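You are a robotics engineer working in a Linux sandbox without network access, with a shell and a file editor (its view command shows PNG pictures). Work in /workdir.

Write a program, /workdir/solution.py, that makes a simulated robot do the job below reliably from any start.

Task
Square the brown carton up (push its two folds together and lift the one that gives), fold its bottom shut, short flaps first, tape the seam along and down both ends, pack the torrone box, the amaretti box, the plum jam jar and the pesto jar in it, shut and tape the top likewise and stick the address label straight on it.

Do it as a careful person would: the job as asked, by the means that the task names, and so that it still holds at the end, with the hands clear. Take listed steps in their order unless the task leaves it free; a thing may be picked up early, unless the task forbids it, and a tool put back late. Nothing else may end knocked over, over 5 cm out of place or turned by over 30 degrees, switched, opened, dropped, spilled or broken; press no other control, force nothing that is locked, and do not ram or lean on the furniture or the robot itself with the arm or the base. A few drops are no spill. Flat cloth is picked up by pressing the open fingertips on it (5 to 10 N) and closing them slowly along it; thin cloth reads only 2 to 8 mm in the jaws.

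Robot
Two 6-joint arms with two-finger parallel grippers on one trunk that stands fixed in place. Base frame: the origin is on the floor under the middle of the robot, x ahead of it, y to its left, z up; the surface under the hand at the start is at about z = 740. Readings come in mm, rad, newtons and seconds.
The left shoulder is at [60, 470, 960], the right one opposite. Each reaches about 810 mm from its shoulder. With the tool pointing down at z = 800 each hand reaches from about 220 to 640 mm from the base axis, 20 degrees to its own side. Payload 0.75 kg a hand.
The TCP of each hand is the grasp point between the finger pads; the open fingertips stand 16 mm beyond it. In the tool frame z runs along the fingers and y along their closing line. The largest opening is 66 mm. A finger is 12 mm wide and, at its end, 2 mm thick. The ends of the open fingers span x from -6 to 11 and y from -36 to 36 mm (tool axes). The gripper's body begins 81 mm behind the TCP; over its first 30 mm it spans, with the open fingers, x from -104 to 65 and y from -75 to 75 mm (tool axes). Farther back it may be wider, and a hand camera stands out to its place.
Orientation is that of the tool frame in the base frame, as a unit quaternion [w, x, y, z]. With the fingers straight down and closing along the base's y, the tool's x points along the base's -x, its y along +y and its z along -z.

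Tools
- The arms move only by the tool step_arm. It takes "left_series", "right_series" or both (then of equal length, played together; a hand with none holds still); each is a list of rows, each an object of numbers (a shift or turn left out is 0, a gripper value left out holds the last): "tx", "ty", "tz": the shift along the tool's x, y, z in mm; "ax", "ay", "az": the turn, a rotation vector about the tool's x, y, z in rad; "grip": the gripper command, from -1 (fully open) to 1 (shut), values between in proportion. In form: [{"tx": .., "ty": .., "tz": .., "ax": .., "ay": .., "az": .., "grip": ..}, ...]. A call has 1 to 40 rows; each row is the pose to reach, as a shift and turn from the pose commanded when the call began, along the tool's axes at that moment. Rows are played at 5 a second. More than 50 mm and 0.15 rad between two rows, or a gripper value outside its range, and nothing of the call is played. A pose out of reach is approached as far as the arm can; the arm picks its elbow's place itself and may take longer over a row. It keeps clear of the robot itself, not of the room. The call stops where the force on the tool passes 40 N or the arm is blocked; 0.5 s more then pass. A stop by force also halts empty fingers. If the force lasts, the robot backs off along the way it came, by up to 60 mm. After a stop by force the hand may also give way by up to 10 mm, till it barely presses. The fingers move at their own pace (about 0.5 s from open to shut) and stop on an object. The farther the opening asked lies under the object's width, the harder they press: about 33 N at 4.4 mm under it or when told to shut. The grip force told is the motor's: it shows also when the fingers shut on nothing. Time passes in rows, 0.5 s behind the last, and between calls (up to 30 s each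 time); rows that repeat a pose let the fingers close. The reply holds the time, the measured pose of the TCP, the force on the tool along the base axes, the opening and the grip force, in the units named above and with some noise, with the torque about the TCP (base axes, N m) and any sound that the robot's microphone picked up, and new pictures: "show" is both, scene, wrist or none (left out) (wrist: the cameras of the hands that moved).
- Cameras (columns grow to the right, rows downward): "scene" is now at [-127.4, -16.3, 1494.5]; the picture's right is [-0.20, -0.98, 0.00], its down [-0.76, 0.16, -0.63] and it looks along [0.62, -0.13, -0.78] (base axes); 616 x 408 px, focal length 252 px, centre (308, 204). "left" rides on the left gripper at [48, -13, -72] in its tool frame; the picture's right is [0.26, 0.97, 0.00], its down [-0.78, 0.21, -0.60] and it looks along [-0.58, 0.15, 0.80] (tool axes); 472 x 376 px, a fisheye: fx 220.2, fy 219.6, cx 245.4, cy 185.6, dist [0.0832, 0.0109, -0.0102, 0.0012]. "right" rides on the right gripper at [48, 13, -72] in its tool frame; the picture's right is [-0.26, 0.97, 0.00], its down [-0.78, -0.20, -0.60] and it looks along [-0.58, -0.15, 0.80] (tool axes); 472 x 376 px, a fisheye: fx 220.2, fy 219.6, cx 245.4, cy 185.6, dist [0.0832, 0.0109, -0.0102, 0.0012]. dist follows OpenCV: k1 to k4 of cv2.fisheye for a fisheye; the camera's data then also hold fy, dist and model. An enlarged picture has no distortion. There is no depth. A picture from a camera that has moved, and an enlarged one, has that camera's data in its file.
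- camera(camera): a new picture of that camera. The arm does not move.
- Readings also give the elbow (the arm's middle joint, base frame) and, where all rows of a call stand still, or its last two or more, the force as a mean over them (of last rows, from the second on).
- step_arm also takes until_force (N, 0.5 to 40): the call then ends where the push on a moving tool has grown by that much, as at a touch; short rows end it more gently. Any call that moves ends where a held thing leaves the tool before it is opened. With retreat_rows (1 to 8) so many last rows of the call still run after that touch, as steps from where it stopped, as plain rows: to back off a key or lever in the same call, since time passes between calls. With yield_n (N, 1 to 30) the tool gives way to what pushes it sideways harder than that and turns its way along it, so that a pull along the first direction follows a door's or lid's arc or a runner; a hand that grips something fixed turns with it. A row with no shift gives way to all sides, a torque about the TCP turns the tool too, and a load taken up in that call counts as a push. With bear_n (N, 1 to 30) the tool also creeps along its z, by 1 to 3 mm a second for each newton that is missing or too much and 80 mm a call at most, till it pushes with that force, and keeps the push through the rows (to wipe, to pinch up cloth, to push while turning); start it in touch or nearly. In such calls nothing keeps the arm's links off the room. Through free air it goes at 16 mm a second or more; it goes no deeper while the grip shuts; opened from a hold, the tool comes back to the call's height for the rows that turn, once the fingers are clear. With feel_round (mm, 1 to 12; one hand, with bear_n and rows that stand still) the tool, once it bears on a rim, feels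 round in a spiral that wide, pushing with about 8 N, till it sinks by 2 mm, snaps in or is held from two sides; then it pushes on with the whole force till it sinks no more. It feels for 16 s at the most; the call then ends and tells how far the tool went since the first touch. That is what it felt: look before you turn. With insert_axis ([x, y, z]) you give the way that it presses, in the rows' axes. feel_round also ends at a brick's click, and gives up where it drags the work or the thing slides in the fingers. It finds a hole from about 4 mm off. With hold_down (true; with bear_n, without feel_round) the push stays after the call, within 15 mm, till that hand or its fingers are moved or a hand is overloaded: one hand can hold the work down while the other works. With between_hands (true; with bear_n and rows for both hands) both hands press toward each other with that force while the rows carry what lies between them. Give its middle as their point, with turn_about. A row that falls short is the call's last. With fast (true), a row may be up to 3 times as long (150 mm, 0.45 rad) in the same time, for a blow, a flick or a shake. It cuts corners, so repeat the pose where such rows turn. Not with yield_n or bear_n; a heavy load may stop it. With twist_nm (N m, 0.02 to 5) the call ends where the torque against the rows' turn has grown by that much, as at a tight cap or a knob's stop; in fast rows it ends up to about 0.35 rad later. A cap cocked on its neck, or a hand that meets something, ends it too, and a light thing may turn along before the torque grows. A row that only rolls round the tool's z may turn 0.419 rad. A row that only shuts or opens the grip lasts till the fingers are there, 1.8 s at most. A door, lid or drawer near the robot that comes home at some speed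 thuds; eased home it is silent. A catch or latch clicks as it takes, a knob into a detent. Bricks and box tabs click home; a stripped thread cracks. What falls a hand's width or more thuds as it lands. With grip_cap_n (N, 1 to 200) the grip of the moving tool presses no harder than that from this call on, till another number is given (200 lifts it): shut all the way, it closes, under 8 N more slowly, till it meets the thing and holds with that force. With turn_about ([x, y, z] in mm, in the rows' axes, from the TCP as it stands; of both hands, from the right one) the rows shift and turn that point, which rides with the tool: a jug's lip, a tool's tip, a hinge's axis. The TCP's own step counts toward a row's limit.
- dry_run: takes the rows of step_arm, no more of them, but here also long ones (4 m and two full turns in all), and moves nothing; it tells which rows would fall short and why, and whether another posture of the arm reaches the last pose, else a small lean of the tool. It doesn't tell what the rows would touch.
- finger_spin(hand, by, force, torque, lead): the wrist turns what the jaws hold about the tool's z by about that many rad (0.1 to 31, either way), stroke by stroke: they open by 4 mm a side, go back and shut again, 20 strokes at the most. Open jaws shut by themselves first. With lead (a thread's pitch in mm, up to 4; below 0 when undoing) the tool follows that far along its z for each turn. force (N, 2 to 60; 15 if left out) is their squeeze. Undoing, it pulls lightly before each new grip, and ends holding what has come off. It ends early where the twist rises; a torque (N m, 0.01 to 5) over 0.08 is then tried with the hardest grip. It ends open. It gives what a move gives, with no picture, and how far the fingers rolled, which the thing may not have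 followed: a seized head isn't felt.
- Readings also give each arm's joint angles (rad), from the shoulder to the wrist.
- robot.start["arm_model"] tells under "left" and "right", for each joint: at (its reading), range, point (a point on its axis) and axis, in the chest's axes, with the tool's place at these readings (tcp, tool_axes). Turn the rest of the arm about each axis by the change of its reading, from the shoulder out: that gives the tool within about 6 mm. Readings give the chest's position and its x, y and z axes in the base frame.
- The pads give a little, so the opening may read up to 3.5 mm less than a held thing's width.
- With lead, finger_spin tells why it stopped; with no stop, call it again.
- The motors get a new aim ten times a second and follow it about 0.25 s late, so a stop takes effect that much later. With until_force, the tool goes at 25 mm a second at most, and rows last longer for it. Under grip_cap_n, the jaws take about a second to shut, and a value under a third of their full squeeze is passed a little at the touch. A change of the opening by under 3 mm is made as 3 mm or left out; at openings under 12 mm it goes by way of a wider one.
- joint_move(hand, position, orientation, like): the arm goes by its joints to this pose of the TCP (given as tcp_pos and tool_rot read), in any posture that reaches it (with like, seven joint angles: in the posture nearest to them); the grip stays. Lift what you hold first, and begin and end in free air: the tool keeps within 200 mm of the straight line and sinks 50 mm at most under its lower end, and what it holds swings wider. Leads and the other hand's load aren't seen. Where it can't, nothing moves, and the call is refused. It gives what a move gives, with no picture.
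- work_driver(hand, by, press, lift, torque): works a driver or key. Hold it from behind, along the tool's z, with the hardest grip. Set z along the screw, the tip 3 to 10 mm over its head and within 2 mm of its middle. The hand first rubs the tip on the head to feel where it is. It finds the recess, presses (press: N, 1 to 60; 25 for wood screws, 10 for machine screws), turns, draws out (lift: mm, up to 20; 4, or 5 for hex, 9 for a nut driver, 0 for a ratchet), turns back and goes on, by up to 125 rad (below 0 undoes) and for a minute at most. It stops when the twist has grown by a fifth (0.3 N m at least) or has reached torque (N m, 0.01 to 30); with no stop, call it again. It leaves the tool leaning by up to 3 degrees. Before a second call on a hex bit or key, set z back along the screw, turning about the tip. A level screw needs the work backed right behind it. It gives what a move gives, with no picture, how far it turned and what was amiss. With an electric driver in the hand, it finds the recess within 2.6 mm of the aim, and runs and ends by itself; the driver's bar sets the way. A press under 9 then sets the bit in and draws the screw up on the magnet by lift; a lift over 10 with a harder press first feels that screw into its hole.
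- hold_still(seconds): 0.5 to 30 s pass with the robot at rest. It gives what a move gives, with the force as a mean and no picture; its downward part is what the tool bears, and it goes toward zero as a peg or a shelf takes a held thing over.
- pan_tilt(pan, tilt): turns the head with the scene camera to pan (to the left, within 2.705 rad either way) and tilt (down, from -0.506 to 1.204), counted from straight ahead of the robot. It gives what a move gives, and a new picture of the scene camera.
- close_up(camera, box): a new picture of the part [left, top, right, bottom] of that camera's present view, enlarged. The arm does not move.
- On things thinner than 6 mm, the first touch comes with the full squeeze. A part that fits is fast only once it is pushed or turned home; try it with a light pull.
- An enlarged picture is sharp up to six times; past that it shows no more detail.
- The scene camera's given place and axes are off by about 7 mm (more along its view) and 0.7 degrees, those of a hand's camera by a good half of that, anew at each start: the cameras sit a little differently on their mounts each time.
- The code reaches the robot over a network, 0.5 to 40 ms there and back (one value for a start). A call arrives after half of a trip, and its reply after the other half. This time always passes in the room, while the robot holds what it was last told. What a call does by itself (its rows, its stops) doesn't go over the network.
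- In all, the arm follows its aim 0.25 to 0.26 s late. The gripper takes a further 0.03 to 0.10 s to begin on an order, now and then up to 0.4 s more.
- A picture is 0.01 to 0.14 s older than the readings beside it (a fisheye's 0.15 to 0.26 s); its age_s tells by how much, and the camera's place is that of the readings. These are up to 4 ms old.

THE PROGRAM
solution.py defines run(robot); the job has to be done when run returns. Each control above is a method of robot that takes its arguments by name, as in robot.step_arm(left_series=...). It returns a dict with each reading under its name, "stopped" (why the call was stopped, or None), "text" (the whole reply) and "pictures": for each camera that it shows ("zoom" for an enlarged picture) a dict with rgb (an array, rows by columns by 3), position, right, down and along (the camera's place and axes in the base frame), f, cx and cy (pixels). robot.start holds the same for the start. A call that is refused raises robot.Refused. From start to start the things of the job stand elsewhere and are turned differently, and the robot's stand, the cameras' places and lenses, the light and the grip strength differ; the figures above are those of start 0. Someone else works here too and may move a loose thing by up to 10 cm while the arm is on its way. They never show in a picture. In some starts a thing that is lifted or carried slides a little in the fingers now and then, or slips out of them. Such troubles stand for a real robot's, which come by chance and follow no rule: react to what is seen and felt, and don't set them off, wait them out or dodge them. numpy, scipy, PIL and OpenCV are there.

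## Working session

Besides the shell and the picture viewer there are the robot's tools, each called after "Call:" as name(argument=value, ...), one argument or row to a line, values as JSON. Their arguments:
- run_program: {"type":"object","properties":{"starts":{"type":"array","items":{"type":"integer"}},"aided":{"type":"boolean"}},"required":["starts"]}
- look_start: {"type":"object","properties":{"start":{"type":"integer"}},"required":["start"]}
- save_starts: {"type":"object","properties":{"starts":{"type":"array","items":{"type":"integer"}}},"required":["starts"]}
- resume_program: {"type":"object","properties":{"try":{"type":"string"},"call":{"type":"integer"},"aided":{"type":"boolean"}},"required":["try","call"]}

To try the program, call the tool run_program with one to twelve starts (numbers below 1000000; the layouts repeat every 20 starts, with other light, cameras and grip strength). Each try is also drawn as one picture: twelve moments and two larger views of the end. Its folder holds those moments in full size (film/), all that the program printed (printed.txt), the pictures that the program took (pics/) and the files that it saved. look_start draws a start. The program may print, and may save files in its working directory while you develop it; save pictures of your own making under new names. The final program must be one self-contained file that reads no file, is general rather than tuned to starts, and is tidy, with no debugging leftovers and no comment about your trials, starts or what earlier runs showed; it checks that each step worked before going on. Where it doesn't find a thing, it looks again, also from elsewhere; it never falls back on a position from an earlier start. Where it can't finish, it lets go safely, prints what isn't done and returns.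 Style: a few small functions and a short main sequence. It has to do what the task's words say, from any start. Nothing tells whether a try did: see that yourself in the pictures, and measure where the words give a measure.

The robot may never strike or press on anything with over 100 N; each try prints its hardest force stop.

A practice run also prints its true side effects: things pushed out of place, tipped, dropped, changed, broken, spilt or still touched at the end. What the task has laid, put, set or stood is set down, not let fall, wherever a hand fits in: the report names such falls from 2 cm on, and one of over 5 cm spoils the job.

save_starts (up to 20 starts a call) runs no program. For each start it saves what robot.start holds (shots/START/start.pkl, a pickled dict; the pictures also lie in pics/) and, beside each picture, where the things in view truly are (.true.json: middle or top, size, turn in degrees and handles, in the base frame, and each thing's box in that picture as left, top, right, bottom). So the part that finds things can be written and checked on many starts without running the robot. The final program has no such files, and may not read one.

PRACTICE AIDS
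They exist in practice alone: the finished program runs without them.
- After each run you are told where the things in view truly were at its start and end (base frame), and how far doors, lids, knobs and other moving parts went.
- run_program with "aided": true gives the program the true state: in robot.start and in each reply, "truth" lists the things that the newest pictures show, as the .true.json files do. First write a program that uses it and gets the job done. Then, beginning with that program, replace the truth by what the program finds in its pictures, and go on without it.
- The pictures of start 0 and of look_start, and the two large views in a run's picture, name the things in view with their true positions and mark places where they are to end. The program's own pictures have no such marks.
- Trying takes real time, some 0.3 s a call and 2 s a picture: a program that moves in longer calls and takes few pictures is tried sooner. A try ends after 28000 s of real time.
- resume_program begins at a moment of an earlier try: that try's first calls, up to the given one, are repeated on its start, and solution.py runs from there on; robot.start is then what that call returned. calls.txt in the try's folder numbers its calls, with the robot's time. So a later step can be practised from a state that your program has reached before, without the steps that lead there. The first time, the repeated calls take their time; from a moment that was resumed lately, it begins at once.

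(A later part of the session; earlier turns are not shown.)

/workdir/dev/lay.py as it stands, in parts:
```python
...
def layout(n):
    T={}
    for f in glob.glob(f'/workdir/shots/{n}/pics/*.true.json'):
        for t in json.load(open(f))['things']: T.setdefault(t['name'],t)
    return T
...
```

```bash
cd /workdir && cat dev/base.py dev/motion.py
```

```text
import numpy as np, cv2, time
from scipy.spatial.transform import Rotation as Rot
np.set_printoptions(precision=1,suppress=True,linewidth=200)
A=lambda *x: np.array(x[0] if len(x)==1 else x,float)
def unit(v): v=np.asarray(v,float); return v/np.linalg.norm(v)
def q2R(q): return Rot.from_quat([q[1],q[2],q[3],q[0]]).as_matrix()
def R2q(R): x,y,z,w=Rot.from_matrix(R).as_quat(); return [float(w),float(x),float(y),float(z)]
def rv(v): return Rot.from_rotvec(v).as_matrix()
def lg(R): return Rot.from_matrix(R).as_rotvec()
def Rz(d): return rv([0,0,np.radians(d)])
def Rx(d): return rv([np.radians(d),0,0])
def Ry(d): return rv([0,np.radians(d),0])
def frame(z,y):
    z=unit(z); y=np.asarray(y,float); y=unit(y-z*(y@z)); return np.c_[np.cross(y,z),y,z]
DOWN=frame([0,0,-1],[0,1,0])
class Kin:
    def __init__(s,m,chest=(0,0,960)):
        k=[0,1,3,4,5,6]
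        s.at=A(m['at'])[k]; s.rng=A(m['range'])[k]; s.pt=A(m['point'])[k]+A(chest); s.ax=np.array([unit(m['axis'][i]) for i in k])
        s.tcp=A(m['tcp'])+A(chest); s.R0=Rot.from_matrix(A(m['tool_axes']).T).as_matrix()
    def fk(s,q,full=False):
        R=np.eye(3);t=np.zeros(3);P=[];X=[]
        for i in range(6):
            p=R@s.pt[i]+t;a=R@s.ax[i];P.append(p);X.append(a)
            Q=cv2.Rodrigues(a*(q[i]-s.at[i]))[0];R=Q@R;t=Q@(t-p)+p
        p=R@s.tcp+t
        if full: return p,R@s.R0,np.array(P),np.array(X)
        return p,R@s.R0
    def ik(s,p,R,q,n=60):
        q=np.array(q,float)
        for _ in range(n):
            a,B,P,X=s.fk(q,True)
            e=np.r_[p-a,200*cv2.Rodrigues(R@B.T)[0].ravel()]
            if np.linalg.norm(e)<0.05: break
            J=np.r_[np.cross(X,a-P).T,200*X.T]
            d=np.linalg.solve(J.T@J+25*np.eye(6),J.T@e)
            d*=min(1,0.4/np.abs(d).max())
            q=np.clip(q+d,s.rng[:,0],s.rng[:,1])
        return q,np.linalg.norm(e)
def proj(p,X):
    d=np.asarray(X,float)-p['position']; x,y,z=d@p['right'],d@p['down'],d@p['along']
    if p.get('model')=='fisheye':
        r=np.hypot(x,y)+1e-9; t=np.arctan2(r,z); k=p['dist']; td=t*(1+k[0]*t**2+k[1]*t**4+k[2]*t**6+k[3]*t**8)
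        return np.stack([p['cx']+p['f']*td*x/r,p['cy']+p['fy']*td*y/r],-1)
    return np.stack([p['cx']+p['f']*x/z,p['cy']+p.get('fy',p['f'])*y/z],-1)
import pickle
class Log:
    """wraps the robot; keeps every call and reply (without pixels) in log.pkl"""
    def __init__(s,robot):
        s.r=robot; s.start=robot.start; s.Refused=robot.Refused; s.f=open('log.pkl','wb'); s.put('start',{},robot.start)
    def put(s,name,kw,r):
        d={k:v for k,v in r.items() if k!='pictures'}
        d['pictures']={c:{a:b for a,b in p.items() if a!='rgb'} for c,p in r.get('pictures',{}).items()}
        pickle.dump((name,kw,d),s.f); s.f.flush()
    def note(s,**kw): pickle.dump(('note',kw,None),s.f); s.f.flush()
    def __getattr__(s,name):
        def call(**kw):
            r=getattr(s.r,name)(**kw); s.put(name,kw,r); return r
        return call
def readlog(run):
    out=[];f=open(run+'/log.pkl','rb')
    while True:
        try: out.append(pickle.load(f))
        except EOFError: return out
import json,glob
def loadpic(f):
    p=json.load(open(f[:-4]+'.json'))
    for k in ('position','right','down','along','dist'):
        if k in p: p[k]=A(p[k])
    p['rgb']=cv2.imread(f)[:,:,::-1].copy(); return p
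def ortho(p,x0,x1,y0,y1,z,s=1.0):
    xs=np.arange(x1,x0,-s);ys=np.arange(y1,y0,-s)
    X=np.stack([*np.meshgrid(xs,ys,indexing='ij'),np.full((len(xs),len(ys)),z)],-1)
    uv=proj(p,X).astype(np.float32)
    return cv2.remap(p['rgb'],uv[...,0]-0.5,uv[...,1]-0.5,cv2.INTER_LINEAR)
def draw(p,segs,col=(255,0,0),im=None,k=1):
    if im is None: im=cv2.resize(p['rgb'],None,fx=k,fy=k,interpolation=cv2.INTER_CUBIC)
    for a,b in segs:
        P=proj(p,A(a)+np.linspace(0,1,12)[:,None]*(A(b)-A(a)))
        cv2.polylines(im,[np.clip((P*k-0.5)*16,-1e6,1e6).astype(np.int32)],False,col,1,cv2.LINE_AA,4)
    return im
from calib import *
import os
SIX=[0,1,3,4,5,6]
SAG=A(0,-1.88,-2.0,-13,-10,0)*1e-3; FRIC=A(4.3,4.2,2.0,3,3,7.3)*1e-3; LOADFRIC=A(0,.85,1.3,0,0,0)*1e-3
KEYS=('tx','ty','tz','ax','ay','az')
def grip_of(w): return float(np.clip(1-w/33,-1,1))
class Arm:
    def __init__(s,side,start,model,x):
        s.goal=None; s.load=(0,np.zeros(3)); s.side=side; s.kin=Kin(model[side]); s.x=x
        s.off=np.radians(x[:6]); s.t=x[6:9]; s.Rb=rv(np.radians([x[9],x[10],0]))
        s.read(start); s.dirn=np.zeros(6); s.qc=s.q+s.bias(s.q,s.dirn); s.grip=-1.0 if s.width>60 else (1.0 if abs(start[side+'_finger_force'])>1.5 else grip_of(s.width))
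    def read(s,r):
        s.q=A(r[s.side+'_joint angles'])[SIX]; s.force=A(r[s.side+'_wrist_force']); s.width=r[s.side+'_gripper_width']
        p,R=s.fk(s.q); s.p=p+A(r[s.side+'_tcp_pos'])-s.kin.fk(s.q)[0]; s.R=R
    def fk(s,q):
        p,R=s.kin.fk(q+s.off); o=s.kin.pt[0]; return s.Rb@(p-o)+o+s.t,s.Rb@R
    def ik(s,p,R,q):
        o=s.kin.pt[0]; q,e=s.kin.ik(s.Rb.T@(p-o-s.t)+o,s.Rb.T@R,q+s.off); return q-s.off,e
    def solutions(s,p,R):
        out=[]
        w=p-R[:,2]*200-s.kin.pt[1]; a=np.arctan2(w[1],w[0])*s.kin.ax[0][2]
        for q3 in (0,1.5,-1.5,2.9,-2.9):
            for q4 in (1,-1):
                for q5 in (-2,0,2):
                    q,e=s.ik(p,R,A(a,0.3,1.5,q3,q4,q5))
                    if e<0.5 and not any(np.abs(q-o).max()<0.05 for o in out): out.append(q)
        return out
    def strain(s,q,path):
        worst=0
        for u,v in zip(path,path[1:]+path[-1:]):
            for t in np.linspace(0,1,2+int(np.linalg.norm(u[0]-v[0])/40+np.linalg.norm(lg(v[1]@u[1].T))/.2)):
                q,e=s.ik(*between(u,v,t),q)
                if e>1: return 1000
                worst=max(worst,30*np.maximum(0,.3-np.minimum(q-s.kin.rng[:,0],s.kin.rng[:,1]-q)).sum()+20*max(0,.3-abs(q[4])))
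        return worst
    def bias(s,q,d):
        p,R,P,X=s.kin.fk(q,True); G=np.zeros(6)
        for c,o,m in ((P[2],2,1.2),(P[4],4,1.0),(p-R[:,2]*110-R[:,0]*15,6,0.8),(p+R@s.load[1],6,s.load[0])):
            G[:o]-=m*9.81e-3*np.cross(X[:o],c-P[:o])[:,2]
        return SAG*G+d*(FRIC+LOADFRIC*np.abs(G))
    def plan(s,poses,comp=1.0):
        q=s.q.copy() if s.goal is None else s.ik(*s.goal,s.q)[0]; d=s.dirn.copy(); out=[]
        for p,R in poses:
            q1,e=s.ik(p,R,q)
            if e>3: raise RuntimeError(f'unreachable {s.side} {p} {e:.1f} {q1.round(2).tolist()}')
            d=np.clip(d+(q1-q)/0.002,-1,1); q=q1; out.append((q+s.bias(q,d*comp),d))
        return out
    def rows(s,plan,grips):
        p0,R0=s.kin.fk(s.qc); out=[]
        for (qc,d),g in zip(plan,grips):
            p,R=s.kin.fk(qc); row=dict(zip(KEYS,map(float,np.r_[R0.T@(p-p0),lg(R0.T@R)])))
            if g is not None: row['grip']=float(g)
            out.append(row)
        return out
    def sync(s):
        lo,hi=s.bias(s.q,-np.ones(6)),s.bias(s.q,np.ones(6))
        e=np.clip(s.qc-s.q,lo,hi); s.dirn=(2*e-lo-hi)/(hi-lo); s.qc=s.q+e
def between(a,b,t): return a[0]+(b[0]-a[0])*t, rv(lg(b[1]@a[1].T)*t)@a[1]
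class Bot:
    def __init__(s,robot):
        n=os.getcwd().split('start')[-1].split('_')[0]; f=f'/workdir/state/x{n}.pkl'; s.x=x=pickle.load(open(f,'rb')) if os.path.exists(f) else np.zeros(43)
        m=robot.start.get('arm_model')
        if m: pickle.dump(m,open(f'/workdir/state/m{n}.pkl','wb'))
        else: m=pickle.load(open(f'/workdir/state/m{n}.pkl','rb'))
        s.view={}; s.fix={}; s.truth(robot.start); s.shots=[]
        s.robot=robot; s.arm={h:Arm(h,robot.start,m,x[k:k+17]) for h,k in (('left',3),('right',20))}; s.L,s.R=s.arm['left'],s.arm['right']; s.last=robot.start
    def read(s,r):
        s.last=r
        for a in s.arm.values(): a.read(r)
        for k in r:
            if 'reach' in k or 'sound' in k: say('  !',k,r[k])
        if r.get('stopped'): say('  stopped:',r['stopped'])
        return r
    def jump(s,h,p,R,like=None,then=()):
        a=s.arm[h]; p=A(p)
        S=a.solutions(p,R); ref=a.q if like is None else A(like)
        q=min(S,key=lambda q:np.abs((q-ref)*[1,1,1,1,1,.5]).sum()+a.strain(q,[(p,R),*then]))
        d=np.sign(q-a.q); qc=q+a.bias(q,d); pc,Rc=a.kin.fk(qc)
        s.read(s.robot.joint_move(hand=h,position=list(pc),orientation=R2q(Rc),like=list(np.insert(qc,2,0))))
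        a.qc=qc; a.goal=None; a.sync()
    def move(s,left=None,right=None,speed=150,turn=0.55,press=(),grip={},dwell=0,**opt):
        W={h:[s.arm[h].goal or (s.arm[h].p,s.arm[h].R)]+[(A(p),R) for p,R in w] for h,w in (('left',left),('right',right)) if w}
        n=max(map(len,W.values())); P={h:[] for h in W}
        for w in W.values(): w+=[w[-1]]*(n-len(w))
        for i in range(n-1):
            k=int(np.ceil(max(max(np.linalg.norm(w[i+1][0]-w[i][0])/(speed/5),np.linalg.norm(lg(w[i+1][1]@w[i][1].T))/(turn/5),0.01) for w in W.values())))
            for h,w in W.items(): P[h]+=[between(w[i],w[i+1],(j+1)/k) for j in range(k)]
        for h in P: P[h]+=[P[h][-1]]*dwell
        plans={h:s.arm[h].plan(P[h]) for h in P}; N=len(next(iter(P.values())))
        for i in range(0,N,40):
            kw={h+'_series':s.arm[h].rows(pl[i:i+40],[grip.get(h)]*40) for h,pl in plans.items()}
            r=s.read(s.robot.step_arm(**kw,**opt))
            for h,pl in plans.items():
                a=s.arm[h]; a.qc,a.dirn=pl[i:i+40][-1]
                if r['stopped']: a.qc=a.q+a.bias(a.q,np.zeros(6))
                a.goal=P[h][i:i+40][-1] if h in press and not r['stopped'] else None
                if h not in press and (i+40>=N or r['stopped']): a.sync()
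            if r['stopped']: break
        return r
    def aim(s,h,eye,at):
        a=s.arm[h]; v=unit(A(at)-A(eye))
        for r in (0,30,-30,60,-60,90,-90,120,-120,150,-150,180):
            p,R=eye_pose(h,eye,at,rv(v*np.radians(r))@A(1e-3,0,1))
            if (p+R[:,2]*16)[2]>770 and a.solutions(p,R): return s.jump(h,p,R)
        raise RuntimeError('no aim')
    def settle(s,left=None,right=None,tol=1.0,**kw):
        for _ in range(3):
            T={h:[t] for h,t in (('left',left),('right',right)) if t and np.linalg.norm(s.arm[h].p-t[0])>tol}
            if not T: return
            s.move(**T,**kw)
    def go(s,left=None,right=None,tol=1.5,**kw):
        r=s.move(left,right,**kw)
        if not r['stopped']: s.settle(left and left[-1],right and right[-1],tol)
        return r
    def hand(s,h,w,**kw):
        s.read(s.robot.step_arm(**{h+'_series':[{'grip':grip_of(w)}]*kw.pop('rows',1)},**kw))
    def zoom(s,c,size,cam='scene'):
        p=s.view[cam]; u,v=proj(p,c); h=size/2*p['f']/np.linalg.norm(A(c)-p['position']); H,W=p['rgb'].shape[:2]; w=h*W/H; u=np.clip(u,20,W-20); v=np.clip(v,20,H-20)
        r=s.robot.close_up(camera=cam,box=[int(max(0,u-w)),int(max(0,v-h)),int(min(W,u+w)),int(min(H,v+h))]); s.truth(r); return s.keep(shifted(r['pictures']['zoom'],*s.fix[cam]))
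    def head(s,pan,tilt):
        r=s.read(s.robot.pan_tilt(pan=pan,tilt=tilt)); p=r['pictures']['scene']; s.fix['scene']=head_fix(s.x[37:],p); s.view['scene']=shifted(p,*s.fix['scene']); s.truth(r)
    def cam(s,h):
        r=s.robot.camera(camera=h); a=s.arm[h]; s.fix[h]=hand_fix(a.kin,a.x,a.q); s.view[h]=shifted(r['pictures'][h],*s.fix[h]); s.truth(r); return s.keep(s.view[h])
    def keep(s,p):
        p['hands']={h:(a.p,a.R,a.width) for h,a in s.arm.items()}; p['T']={n:s.T[n] for n in s.fresh}; s.shots.append(p); pickle.dump(p,open('p%03d.pkl'%len(s.shots),'wb')); return p
    def truth(s,r):
        if not hasattr(s,'T'): s.T={}
        s.fresh=[]
        for t in r.get('truth',[]): n=t['name'].replace('brown carton','C'); s.T[n]=t; s.fresh.append(n)
    def state(s,tag=''):
        T=s.T; c=T.get('C',{})
        ab=lambda n:''.join(w[0] if w not in('back','bottom') else {'back':'k','bottom':'B'}[w] for w in n.split()[1:])
        say(tag,'t%.0f'%s.last['time'],'C' if 'C' in s.fresh else 'C?',A(c.get('centre',[])).astype(int),c.get('yaw'),c.get('tilt'),' '.join(f"{ab(n)}={T[n]['now']:.0f}" for n in sorted(s.fresh) if 'now' in T[n]),'FL',s.L.force.round(),'FR',s.R.force.round())
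def eye_pose(h,eye,at,up):
    """TCP pose that puts the hand camera at eye, looking at at, picture's up toward up"""
    sg=1 if h=='left' else -1; C=np.c_[unit([.26*sg,.97,0]),unit([-.78,.21*sg,-.6]),unit([-.58,.15*sg,.8])]; C=Rot.from_matrix(C).as_matrix()
    R=frame(A(at)-A(eye),-A(up))@C.T; return A(eye)-R@A(48,-13*sg,-72),R
def say(*a):
    with open('say.txt','a') as f: print(*a,file=f)
def tipped(p,R,x=0,y=0): return A(p)-R@A(x,y,16),R
def upright(d,lean):
    """gun axes for travel along d with the handle leaning ahead by lean degrees"""
    d=unit(d); z=A(0,0,1); c,s=np.cos(np.radians(lean)),np.sin(np.radians(lean)); X=-(c*z+s*d); Y=-(c*d-s*z); return np.c_[X,Y,np.cross(X,Y)]
def gun_tool(o,Q,psi,at=(-182,33.5,-2)):
    R=Q@Ry(-psi)@frame([0,0,-1],[0,-1,0]); return A(o)+Q@A(at)-R@A(3,0,12),R

def gun_truth(g,ytool):
    """gun origin and axes from the truth's two points and the closing axis"""
    c,h=A(g['centre']),A(g['handles'][0]); Q=frame(c-h,-A(ytool))@frame(A(93.4,17,0),[0,1,0]).T; return c+Q@A(142,-51,0),Q
def hand_points(width):
    """points on the outside of the gripper, tool frame"""
    P=[]; w=width/2
    for z in np.linspace(16.5,-70,9):
        f=min(1,(16.5-z)/71.5)
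        for x in (-2-25*f,8+20*f*f):
            for y in (w+.096*(16.5-z),w+2+25*f): P+=[(x,y,z),(x,-y,z)]
    def box(x,y,z,n=(2,2,2)): P.extend((a,b,c) for a in np.linspace(*x,n[0]) for b in np.linspace(*y,n[1]) for c in np.linspace(*z,n[2]))
    box((-18,18),(-76,76),(-100,-72),(2,9,2)); box((40,60),(-23,23),(-90,-70)); box((-112,-60),(-22,22),(-143,-95),(3,3,3)); box((-30,30),(-28,28),(-220,-100),(2,2,6))
    return A(P)
def gap(P,boxes):
    C,M,H=boxes; d=np.abs(np.einsum('nbi,bij->nbj',P[:,None]-C,M))-H
    return (np.linalg.norm(np.maximum(d,0),axis=2)+np.minimum(d.max(2),0)).min(0)
def thing_boxes(T,names):
    return A([T[n]['centre'] for n in names]),np.array([Rz(T[n]['yaw']) for n in names]),A([T[n]['size'] for n in names])/2
```

```bash
cd /workdir && cat dev/vision.py dev/calib.py dev/lay.py
```

```text
from base import *
from scipy.optimize import least_squares
from scipy.ndimage import map_coordinates
TABLE=740.0
LEN,WID,THICK,FLAP=230.0,160.0,3.5,81.5
HALF={'long':55.6,'short':52.0}
CUBE=np.array([[i,j,k] for i in(-1,1) for j in(-1,1) for k in(-1,1)],float)
def carton_boxes(R,t,theta=90,bottom=(0,0,0,0),top=(0,0,0,0)):
    """walls front,right,back,left, then per wall bottom and top flap. Frame: origin mid inner face of front wall; x right, y to top opening, z inward"""
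    th=np.radians(theta); d=A(np.cos(th),0,np.sin(th))*WID; a,b=A(-LEN/2,0,0),A(LEN/2,0,0); v=A(0,1,0)
    ring=[a,b,b+d,a+d]; out=[]
    for i in range(4):
        p,q=ring[i],ring[(i+1)%4]; u=unit(q-p); n=np.cross(u,v); h=HALF['short' if i%2 else 'long']; w=np.linalg.norm(q-p)/2
        c=(p+q)/2-n*THICK/2; out.append((c,np.c_[u,v,n],A(w+1.5,h,THICK/2)))
        for s,ang in ((-1,bottom[i]),(1,top[i])):
            f=s*v*np.cos(np.radians(ang))+n*np.sin(np.radians(ang))
            out.append((c+s*h*v+f*FLAP/2,np.c_[u,f,np.cross(u,f)],A(w-1.5,FLAP/2,THICK/2)))
    C,M,H=map(np.array,zip(*out))
    return C@R.T+t,R@M,H
def hits(eye,X,boxes,grow=0.0):
    """fraction of the way from eye to each X at which the ray first meets a box (inf: none)"""
    C,M,H=boxes; o=np.einsum('bi,bij->bj',eye-C,M); d=np.einsum('ni,bij->nbj',X-eye,M); d=np.where(np.abs(d)<1e-9,1e-9,d)
    t1,t2=(-H-grow-o)/d,(H+grow-o)/d; near,far=np.minimum(t1,t2).max(2),np.maximum(t1,t2).min(2)
    return np.where((near<far)&(far>0),near,np.inf).min(1)
def contour(eye,boxes,step=8.0,inner=False):
    """sample points of the outline seen from eye: box number, place in that box (-1..1), outward direction"""
    C,M,H=boxes; B=[];U=[];N=[]
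    for b in range(len(C)):
        e=(eye-C[b])@M[b]
        for k in range(3):
            if H[b,k]<4: continue
            i,j=(k+1)%3,(k+2)%3; n=int(2*H[b,k]/step)+1
            for si in(-1,1):
                for sj in(-1,1):
                    if (si*e[i]>H[b,i])==(sj*e[j]>H[b,j]): continue
                    u=np.zeros((n,3)); u[:,i]=si; u[:,j]=sj; u[:,k]=(np.arange(n)+.5)/n*2-1
                    w=unit(np.cross(M[b][:,k],C[b]+M[b]@(u[0]*H[b])-eye)); w*=np.sign(w@(si*M[b][:,i]+sj*M[b][:,j]))
                    B.append(np.full(n,b));U.append(u);N.append(np.tile(w,(n,1)))
    B,U,N=map(np.concatenate,(B,U,N)); X=on_boxes(boxes,B,U)
    t=hits(eye,X+0.3*N,boxes); keep=(t>1) if inner else np.isinf(t)&np.isinf(hits(eye,X+6*N,boxes))
    return B[keep],U[keep],N[keep]
def on_boxes(boxes,B,U):
    C,M,H=boxes; return C[B]+np.einsum('nij,nj->ni',M[B],U*H[B])
def soft(pic):
    if 'soft' not in pic: pic['soft']=cv2.GaussianBlur(pic['rgb'].astype(np.float32),(0,0),0.7)
    return pic['soft']
def warmth(c): return np.log((c[...,0]+8)/(c[...,2]+8))
def snap(pic,X,N,reach,inside,outside,gap=3):
    """for model points X with outward directions N: the strongest colour step across each within reach pixels"""
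    u=proj(pic,X); n=proj(pic,X+N)-u
    t=proj(pic,X+np.cross(N,(X-pic['position'])/np.linalg.norm(X-pic['position'],axis=1)[:,None]))-u
    m=np.c_[t[:,1],-t[:,0]]; n=m*(np.sign(np.sum(m*n,1))/np.linalg.norm(m,axis=1))[:,None]
    s=np.arange(-reach-gap,reach+gap+.01,.25); P=(u[:,None]+s[None,:,None]*n[:,None]-.5).astype(np.float32)
    c=cv2.remap(soft(pic),P[...,0],P[...,1],cv2.INTER_LINEAR,borderValue=(np.nan,)*3); g=4*gap
    a,b=c[:,:-2*g],c[:,2*g:]; way=a-b; way/=np.linalg.norm(way,axis=2,keepdims=True)+1e-6
    step=np.sum((c[:,g-3:-g-3]-c[:,g+3:-g+3 or None])*way,2)
    ahead=((X-pic['position'])@pic['along']>20)[:,None]
    step=np.where(inside(a)&outside(b)&ahead&np.isfinite(step),step,0); k=step.argmax(1)
    return u+s[g:-g][k][:,None]*n,n,step.max(1)>6
is_card=lambda c:(warmth(c)>0.25)&(c[...,0]<1.55*c[...,1])&(c[...,0]>30)
is_table=lambda c:warmth(c)<-0.18
def shifted(pic,R,t):
    q=dict(pic); q['position']=R@pic['position']+t
    for k in ('right','down','along'): q[k]=R@pic[k]
    return q
def boxsegs(boxes):
    S=[]
    for c,m,h in zip(*boxes):
        P=c+(CUBE*h)@m.T; S+=[(P[i],P[j]) for i in range(8) for j in range(i) if bin(i^j).count('1')==1]
    return S
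from vision import *
SIX=[0,1,3,4,5,6]
# per arm: 6 joint offsets, 3 shift and 2 tilt of the mount, 6 of the hand camera
ARM_SD=A(1.2,.6,.6,4,2.5,1.5,5,5,4,.5,.5,3,3,6,.3,.3,.3); HEAD_SD=A(4,4,14,.5,.5,.5)
def true_tool(kin,x,q):
    p,R=kin.fk(q+np.radians(x[:6])); Rb=rv(np.radians([x[9],x[10],0])); o=kin.pt[0]
    return Rb@(p-o)+o+x[6:9],Rb@R
def hand_fix(kin,x,q):
    p0,R0=kin.fk(q); p,R=true_tool(kin,x,q); c=A(48,0,-72); Q=rv(np.radians(x[14:17]))
    D=R@Q@R0.T; return D,p+R@(c+x[11:14]-Q@c)-D@p0
def head_fix(x,pic):
    M=np.c_[pic['right'],pic['down'],pic['along']]; D=rv(M@np.radians(x[3:])); c=pic['position']
    return D,c+M@x[:3]-D@c
def flat_boxes(c): return carton_boxes(Rz(c[2]),A(c[0],c[1],TABLE+THICK),2.0)
def calibrate(kins,shots,flat,fixed=False,geo=None):
    """shots: (camera, q or full scene picture, picture)"""
    sl={'left':slice(3,20),'right':slice(20,37),'scene':slice(37,43)}
    sd=np.r_[[.01]*3 if fixed else [30,30,5],ARM_SD,ARM_SD,HEAD_SD]; x0=np.r_[flat,np.zeros(40)]; x=x0.copy()
    def seen(s,x):
        cam,q,pic=s; return shifted(pic,*(head_fix(x[sl[cam]],q) if cam=='scene' else hand_fix(kins[cam],x[sl[cam]],q)))
    for s in shots: soft(s[2])
    for reach in (5,3,1.5,.8,.5):
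        boxes=flat_boxes(x); obs=[]
        for s in shots:
            p=seen(s,x); B,U,N=contour(p['position'],boxes,10); X=on_boxes(boxes,B,U)
            uv,n,ok=snap(p,X,N,max(2,round(np.radians(reach)*p['f'])),is_card,is_table); obs.append((B[ok],U[ok],uv[ok],n[ok]))
        def miss(k,x,boxes):
            B,U,uv,n=obs[k]; return np.sum((proj(seen(shots[k],x),on_boxes(boxes,B,U))-uv)*n,1)*min(1,450/shots[k][2]['f'])
        for it in range(3):
            Hs=np.diag(1/sd**2); g=(x-x0)/sd**2; res=[]; bx=[flat_boxes(x+0.01*np.eye(43)[i]) for i in range(3)]; boxes=flat_boxes(x)
            for k,s in enumerate(shots):
                r=miss(k,x,boxes); idx=np.r_[0:3,sl[s[0]]]; res.append(r)
                J=np.array([(miss(k,x+0.01*np.eye(43)[i],bx[i] if i<3 else boxes)-r)/0.01 for i in idx]).T
                w=1/(1+(r/max(.5,reach*.7))**2); Hs[np.ix_(idx,idx)]+=J.T@(J*w[:,None]); g[idx]+=J.T@(w*r)
            x=x-np.linalg.solve(Hs,g)
    return x,res,np.sqrt(np.diag(np.linalg.inv(Hs))),[seen(s,x) for s in shots]
def look_poses(kin,side,centre,n,seed=0):
    rng=np.random.default_rng(seed); sg=1 if side=='left' else -1; out=[]
    for _ in range(6000):
        p=A(rng.uniform(270,500),centre[1]+sg*rng.uniform(-100,300),rng.uniform(900,1050))
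        z=unit(A(0,-sg*.35,-1)+rng.normal(0,.5,3)*[1,1,0]); R=frame(z,Rz(rng.uniform(-180,180))@A(0,1,0))
        eye=p+R@A(48,-13*sg,-72)
        if unit(centre-eye)@(R@unit([-.31,.08*sg,1.01]))<0.94 or z[2]>-.45 or np.linalg.norm(centre-eye)>480 or p[2]+(R@A(-104,0,-95))[2]<900: continue
        w=p-200*z-kin.pt[1]; q,e=kin.ik(p,R,A(np.arctan2(w[1],w[0])*kin.ax[0][2],.3,1.5,0,1,0),25)
        if e<1 and np.all(q>kin.rng[:,0]+.3) and np.all(q<kin.rng[:,1]-.3) and q[4]>.3 and abs(q[3])<1.8: out.append(q)
        if len(out)>=4*n: break
    pick=[out.pop(0)]
    while len(pick)<n and out: pick.append(out.pop(int(np.argmax([min(np.linalg.norm((q-o)*[3,2,2,1.5,1.5,.7]) for o in pick) for q in out]))))
    return sorted(pick,key=lambda q:q[5]*np.sign(pick[0][5]))
import sys; sys.path[:0]=['/workdir/dev','/workdir']
from base import *
def layout(n):
    T={}
    for f in glob.glob(f'/workdir/shots/{n}/pics/*.true.json'):
        for t in json.load(open(f))['things']: T.setdefault(t['name'],t)
    return T
if __name__=='__main__':
    S=.24; W,H=290,160; im=np.full((H*4,W*5,3),255,np.uint8)
    for n in range(20):
        T=layout(n); o=A((n%5)*W,(n//5)*H); P=lambda X:(o+np.c_[(450-X[:,1])*S,(800-X[:,0])*S]).astype(np.int32)
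        def rect(c,yaw,a,b,col): cv2.polylines(im,[P(A(c)[:2]+A([[-a,-b],[a,-b],[a,b],[-a,b]])/2@Rz(yaw)[:2,:2].T)],True,col,1,cv2.LINE_AA)
        rect((490,-150),0,570,1190,(200,200,200)); cv2.polylines(im,[P(A([[205,0],[775,0]]))],0,(220,220,220)); cv2.polylines(im,[P(A([[400,440],[400,-740]]))],0,(220,220,220))
        cv2.putText(im,str(n),tuple((o+[4,20]).astype(int)),0,.45,(0,0,0))
        for k,t in T.items():
            if k=='brown carton': rect(A(t['centre'])+Rz(t['yaw'])@A(80,0,0),t['yaw'],390,274,(30,90,160))
            elif 'size' in t and 'centre' in t: rect(t['centre'],t['yaw'],*t['size'][:2],{'red':(0,0,255),'lab':(0,0,0),'add':(150,150,150),'tor':(255,0,0),'ama':(0,140,255),'plu':(160,0,160),'pes':(0,160,0)}.get(k[:3],(0,200,200)))
    cv2.imwrite('v/a.png',im)
```

```bash
cd /workdir && cat dev/gunx.py dev/geo.py dev/fake.py last.sh mont.py; cat solution.py
```

```text
from motion import *
both=('left','right'); c=A(376,-51,931.6); d=A(.052,.9986,0); RH=Rx(-50)@frame([0,0,-1],[-1,0,0]); H=lambda z,u=80:tipped(c+[0,u,z],RH,-2)
og=A(150.9,32.9,118.); Qg=Rot.from_matrix([[0.807, 0.002, 0.59], [0.003, -1.0, -0.0], [0.59, 0.002, -0.807]]).as_matrix()
tool=lambda o,Q:(A(o)-Q@Qg.T@og,Q@Qg.T)
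G=lambda u,z,l,x=0,w=0:tool(c+d*u+[x,0,1.8+z],upright(Rz(w)@d,l))
def setgoal(a,g): a.goal=g; a.qc,a.dirn=a.plan([g])[0]
def begin(robot):
    b=Bot(Log(robot)); b.head(-0.2,0.85); a=b.R
    if 'FAKE' not in os.environ: o,Q=gun_truth(b.T['red tape gun'],a.R[:,1]); og[:]=a.R.T@(o-a.p); Qg[:]=a.R.T@Q; say('in hand',og,np.degrees(np.arcsin(Qg[2,0])))
    a.load=(0.3,og+Qg@A(-120,45,0)); a.sync(); return b
def look(b,t,size=330,at=(0,-40,10)):
    b.zoom(c+at,size); b.state(t); a=b.R; f=lambda o:A((o-c)@d,o[2]-c[2]-1.8,(o-c)@A(d[1],-d[0],0))
    g=b.T.get('red tape gun'); o,Q=gun_truth(g,a.R[:,1]) if g else (c,np.eye(3))
    say('     roller u,z,x: true',f(o),'read',f(a.p+a.R@og),'lean %.1f'%np.degrees(np.arcsin(-Q[:,0]@d)),'roll %.1f'%np.degrees(Q[2,2]),[n for n in b.fresh if 'tape' in n and 'gun' not in n])
def look2(b,t):
    a=b.R; f=lambda o:A((o-c)@d,o[2]-c[2]-1.8,(o-c)@A(d[1],-d[0],0))
    g=b.T.get('red tape gun'); o,Q=gun_truth(g,a.R[:,1]) if g else (c,np.eye(3))
    say(t,'C',b.T['C']['centre'],'roller true',f(o),'read',f(a.p+a.R@og),'lean %.1f'%np.degrees(np.arcsin(-Q[:,0]@d)),'read %.1f'%np.degrees(np.arcsin(-(a.R@Qg)[:,0]@d)),'F',a.force,a.width)
from motion import *
S0=pickle.load(open('/workdir/shots/14/start.pkl','rb')); M0=S0['arm_model']
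ARM={h:Arm(h,S0,M0,np.zeros(17)) for h in ('left','right')}
def body(a,q,width=66):
    """spheres (x,y,z,r) of an arm"""
    p,R,P,X=a.kin.fk(q,True); t=np.linspace(0,1,8)[:,None]
    S=[np.c_[P[1]+t*(P[2]-P[1]),np.full(8,45)],np.c_[P[2]+t*(P[4]-P[2]),np.full(8,35)],np.c_[P[4]+t[::2]*R[:,2]*110,np.full(4,35)]]
    H=p+hand_points(width)@R.T; return np.r_[np.concatenate(S),np.c_[H,np.zeros(len(H))]]
def apart(a,b): return (np.linalg.norm(a[:,None,:3]-b[None,:,:3],axis=2)-a[:,None,3]-b[None,:,3]).min()
def slab(S): return np.maximum(S[:,0]-165,S[:,2]-832).__sub__(S[:,3]).min()
GUN=np.array([(0,0,z) for z in(-25,0,25)]+[(-104.5+54.5*np.cos(t),59.5+54.5*np.sin(t),z) for t in np.arange(0,6.2,.4) for z in(-29,25)]+[(x,y,z) for x in np.linspace(-295,-20,12) for y in(23 if x<-166 else 0,44 if x<-60 else 10) for z in(-29 if x>-166 else -18,18)])
def limits(a,q): return np.minimum(q-a.kin.rng[:,0],a.kin.rng[:,1]-q)
def track(a,path,q):
    out=[]
    for u,v in zip(path,path[1:]):
        for t in np.linspace(0,1,2+int(np.linalg.norm(u[0]-v[0])/40+np.linalg.norm(lg(v[1]@u[1].T))/.2))[1:]:
            q,e=a.ik(*between(u,v,t),q)
            if e>1: return None
            out.append(q)
    return np.array(out)
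"""python3 dev/fake.py RUN CALL | START : plays solution.py on a purely kinematic robot"""
import sys,os,runpy; sys.path.insert(0,'/workdir/dev')
from motion import *
class Fake:
    class Refused(Exception): pass
    def __init__(s,start,n,T):
        s.start=start; m=start.get('arm_model') or pickle.load(open(f'/workdir/state/m{n}.pkl','rb')); s.T=T; s.t=0
        s.arm={h:Arm(h,start,m,np.zeros(17)) for h in m if h in('left','right')}; s.n=0; s.pics=pickle.load(open(f'/workdir/shots/{int(n)%20}/start.pkl','rb'))['pictures']
    def reply(s,pics=()):
        r={'time':s.t,'stopped':None,'text':'','truth':s.T,'pictures':{k:dict(s.pics[v]) for k,v in pics}}; s.n+=1
        for h,a in s.arm.items():
            p,R=a.kin.fk(a.q); r.update({h+'_joint angles':list(np.insert(a.q,2,0)),h+'_tcp_pos':list(p),h+'_wrist_force':[0,0,0],h+'_wrist_torque':[0,0,0],h+'_gripper_width':a.width,h+'_finger_force':0})
        return r
    def to(s,h,p,R,q):
        a=s.arm[h]; a.qc,e=a.kin.ik(p,R,q); d=np.clip((a.qc-q)/.004,-1,1); a.q=a.qc-a.bias(a.qc,d*.5)
    def step_arm(s,**k):
        for h,a in s.arm.items():
            rows=k.get(h+'_series')
            if not rows: continue
            assert len(rows)<=40; p0,R0=a.kin.fk(a.qc); last=np.zeros(6); f=3 if k.get('fast') else 1
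            for r in rows:
                v=A([r.get(x,0) for x in KEYS]); assert np.linalg.norm((v-last)[:3])<=50*f and np.linalg.norm(lg(rv(v[3:])@rv(last[3:]).T))<=.15*f,('row too long',v-last); last=v
                s.to(h,p0+R0@v[:3],R0@rv(v[3:]),a.qc)
                if 'grip' in r: a.width=33*(1-r['grip'])
            n=len(rows)
        s.t+=n/5+.5; return s.reply()
    def joint_move(s,hand,position,orientation,like): s.to(hand,A(position),q2R(orientation),A(like)[SIX]); s.t+=2.5; return s.reply()
    def hold_still(s,seconds): s.t+=seconds; return s.reply()
    def pan_tilt(s,**k): return s.reply([('scene','scene')])
    def camera(s,camera): return s.reply([(camera,camera)])
    def close_up(s,camera,box): return s.reply([('zoom','scene')])
if len(sys.argv)>2:
    run='/workdir/runs/'+sys.argv[1]; n=run.split('start')[-1].split('_')[0]; L=[l for l in readlog(run) if l[2]]; tot=len(open(run+'/calls.txt').read().strip().split('\n')); k=int(sys.argv[2])-tot+len(L)-1; start=L[k][2]
    T={t['name']:t for l in L[:k+3] for t in l[2].get('truth',[])}
else: n=sys.argv[1]; start=pickle.load(open(f'/workdir/shots/{int(n)%20}/start.pkl','rb')); T={}
for f in glob.glob(f'/workdir/shots/{int(n)%20}/pics/*.true.json'):
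    j=json.load(open(f))
    for t in (j if isinstance(j,list) else j.get('things',[])): T.setdefault(t['name'],t)
d=f'/tmp/fake_start{n}'; os.system(f'rm -rf {d}; mkdir -p {d}'); os.chdir(d); os.environ['FAKE']='1'
F=Fake(start,n,list(T.values())); runpy.run_path('/workdir/solution.py')['run'](F); print('fake ok',F.n,'calls %.0f s'%F.t)
#!/bin/bash
# prints the log of the newest run and makes a montage of its close-ups: last.sh cols scale [pattern]
rm -f /workdir/v/a.png
R=$(ls -d /workdir/runs/*/ | sort | tail -1); echo $R; cat $R/say.txt 2>/dev/null | cut -c1-260; tail -5 $R/printed.txt | cut -c1-300
F=$(ls $R/pics/*.png | grep -v -e /000_ -e scene | grep -e "${3:-png}"); [ -n "$F" ] && python3 /workdir/mont.py $F -c ${1:-3} -s ${2:-0.75} -o /workdir/v/a.png
import sys
from PIL import Image, ImageDraw
def montage(files,out,cols=3,scale=1.0,crop=None,labels=None):
    ims=[Image.open(f).convert('RGB') if isinstance(f,str) else f for f in files]
    if crop: ims=[i.crop(crop) for i in ims]
    ims=[i.resize((int(i.width*scale),int(i.height*scale)),Image.LANCZOS) for i in ims]
    w=max(i.width for i in ims);h=max(i.height for i in ims)
    rows=(len(ims)+cols-1)//cols
    M=Image.new('RGB',(w*cols,h*rows))
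    d=ImageDraw.Draw(M)
    for k,i in enumerate(ims):
        M.paste(i,((k%cols)*w,(k//cols)*h))
        t=labels[k] if labels else (files[k].split('/')[-1][:-4] if isinstance(files[k],str) else str(k))
        d.rectangle([(k%cols)*w,(k//cols)*h,(k%cols)*w+6*len(t)+4,(k//cols)*h+12],fill=(0,0,0))
        d.text(((k%cols)*w+2,(k//cols)*h),t,fill=(255,255,0))
    M.save(out)
if __name__=='__main__':
    import argparse
    a=argparse.ArgumentParser();a.add_argument('f',nargs='+');a.add_argument('-o',default='v/m.png');a.add_argument('-c',type=int,default=3);a.add_argument('-s',type=float,default=1.0);a.add_argument('--crop')
    a=a.parse_args()
    montage(a.f,a.o,a.c,a.s,tuple(map(int,a.crop.split(','))) if a.crop else None)
import sys; sys.path.insert(0,'/workdir/dev')
from gunx import *
def run(robot):
    b=begin(robot); c[:2]=380.5,-40; d[:]=0,1,0; a=b.L; b.head(0,0.85)
    def lk(s,size=200): b.zoom(c+[-40,10,20],size); t=b.T.get('address label'); say(s,'address label' in b.fresh,t['centre'],t['yaw'],t['tilt'],t['foot_top_z'],'tip',a.p+a.R[:,2]*16,a.width,a.force)
    R=lambda t:frame(A(0,-1,-np.tan(np.radians(t))),[0,0,-1]); P=lambda u,z,t=28:tipped(c+[-42,u,1.8+z],R(t),3)
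    b.move([(a.p+[-40,0,40],Rz(-40)@a.R),P(60,100,15)]); b.go([P(25,75,20)]); lk('above'); say(a.q)
    b.go([P(30,45,24)],speed=30); lk('touch')
    b.go([P(41,5,28)],speed=30); lk('down')
    b.move([P(41,9,28)],grip={'left':grip_of(10)},dwell=4); lk('open')
    b.move([P(80,12,28)],speed=30); lk('out')
    b.move([P(120,80,28)]); lk('away')
```

```bash
cd /workdir && ls runs/032_start14 runs/036_start14 runs/043_start14; ls shots/0 shots/0/pics; python3 - <<'E'
import sys; sys.path[:0]=['dev']
from lay import *
T=layout(0)
for k,t in T.items(): print(k,{a:b for a,b in t.items() if a not in('name',)})
E
python3 dev/lay.py
```

```text
runs/032_start14:
calls.txt
film
film.png
log.pkl
p001.pkl
p002.pkl
p003.pkl
p004.pkl
p005.pkl
p006.pkl
pics
printed.txt
say.txt
solution.py

runs/036_start14:
calls.txt
film
film.png
log.pkl
p001.pkl
p002.pkl
p003.pkl
p004.pkl
p005.pkl
pics
printed.txt
say.txt
solution.py

runs/043_start14:
calls.txt
film
film.png
log.pkl
p001.pkl
p002.pkl
p003.pkl
p004.pkl
pics
printed.txt
say.txt
solution.py
shots/0:
pics
start.pkl

shots/0/pics:
000_left.json
000_left.png
000_left.true.json
000_right.json
000_right.png
000_right.true.json
000_scene.json
000_scene.png
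000_scene.true.json
brown carton {'centre': [357.0, -122.0, 742.0], 'size': [230.0, 111.0, 4.0], 'yaw': -78.0, 'tilt': 0, 'foot_top_z': [740.0, 743.0]}
torrone box {'centre': [370.0, 230.0, 755.0], 'size': [130.0, 45.0, 30.0], 'yaw': 90.0, 'tilt': 0, 'foot_top_z': [740.0, 770.0], 'box': [183, 231, 226, 254]}
brown carton inside {'top': [309.0, -133.0, 823.0], 'size': [218.0, 148.0], 'yaw': -78.0}
amaretti box {'centre': [451.0, 140.0, 758.0], 'size': [110.0, 55.0, 36.0], 'yaw': 88.0, 'tilt': 0, 'foot_top_z': [740.0, 776.0], 'box': [215, 208, 249, 230]}
plum jam jar {'centre': [285.0, 119.0, 770.0], 'size': [54.0, 54.0, 60.0], 'yaw': -88.0, 'tilt': 0, 'foot_top_z': [740.0, 800.0], 'box': [229, 245, 249, 268]}
pesto jar {'centre': [268.0, 240.0, 770.0], 'size': [54.0, 54.0, 60.0], 'yaw': -101.0, 'tilt': 0, 'foot_top_z': [740.0, 800.0], 'box': [188, 257, 211, 281]}
address label {'centre': [580.0, 196.0, 815.0], 'size': [76.0, 114.0, 0.0], 'yaw': -70.0, 'tilt': 0, 'foot_top_z': [814.0, 816.0], 'box': [203, 172, 227, 199]}
brown carton left wall {'centre': [350.0, -88.0, 748.0], 'moves': 'turns', 'axis': [-0.98, -0.21, 0.0], 'pivot': [367.0, -166.0, 749.0], 'now': 2.0, 'shut_open': [90.0, 0.0], 'box': [273, 213, 326, 253]}
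brown carton left bottom flap {'centre': [260.0, -107.0, 748.0], 'handles': [[233.0, -139.0, 749.0]], 'moves': 'turns', 'axis': [0.21, -0.98, 0.03], 'pivot': [299.0, -99.0, 748.0], 'now': 0.0, 'shut_open': [90.0, 0.0], 'box': [284, 235, 337, 269]}
brown carton left top flap {'centre': [440.0, -68.0, 748.0], 'handles': [[472.0, -61.0, 748.0]], 'moves': 'turns', 'axis': [-0.21, 0.98, -0.03], 'pivot': [400.0, -77.0, 748.0], 'now': 0.0, 'shut_open': [90.0, 0.0], 'box': [267, 198, 313, 228]}
brown carton front bottom flap {'centre': [263.0, -143.0, 742.0], 'handles': [[224.0, -113.0, 742.0]], 'moves': 'turns', 'axis': [-0.21, 0.98, 0.0], 'pivot': [303.0, -134.0, 742.0], 'now': 0.0, 'shut_open': [90.0, 0.0], 'box': [285, 237, 356, 265]}
brown carton front top flap {'centre': [451.0, -101.0, 742.0], 'handles': [[483.0, -94.0, 742.0]], 'moves': 'turns', 'axis': [0.21, -0.98, 0.0], 'pivot': [412.0, -110.0, 742.0], 'now': 0.0, 'shut_open': [90.0, 0.0]}
brown carton back wall {'centre': [392.0, -278.0, 751.0], 'moves': 'turns', 'axis': [-0.98, -0.21, 0.0], 'pivot': [416.0, -390.0, 749.0], 'now': 178.0, 'shut_open': [90.0, 0.0], 'box': [313, 193, 383, 236]}
brown carton back bottom flap {'centre': [297.0, -299.0, 751.0], 'handles': [[274.0, -342.0, 751.0]], 'moves': 'turns', 'axis': [0.21, -0.98, 0.0], 'pivot': [337.0, -290.0, 751.0], 'now': 0.0, 'shut_open': [90.0, 0.0], 'box': [328, 214, 395, 255]}
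brown carton back top flap {'centre': [486.0, -258.0, 751.0], 'handles': [[517.0, -251.0, 751.0]], 'moves': 'turns', 'axis': [-0.21, 0.98, 0.0], 'pivot': [446.0, -266.0, 751.0], 'now': 0.0, 'shut_open': [90.0, 0.0], 'box': [305, 180, 365, 212]}
label feeder {'centre': [604.0, 205.0, 777.0], 'size': [120.0, 118.0, 75.0], 'yaw': -70.0, 'tilt': 0, 'foot_top_z': [740.0, 815.0], 'box': [190, 166, 234, 207]}
```

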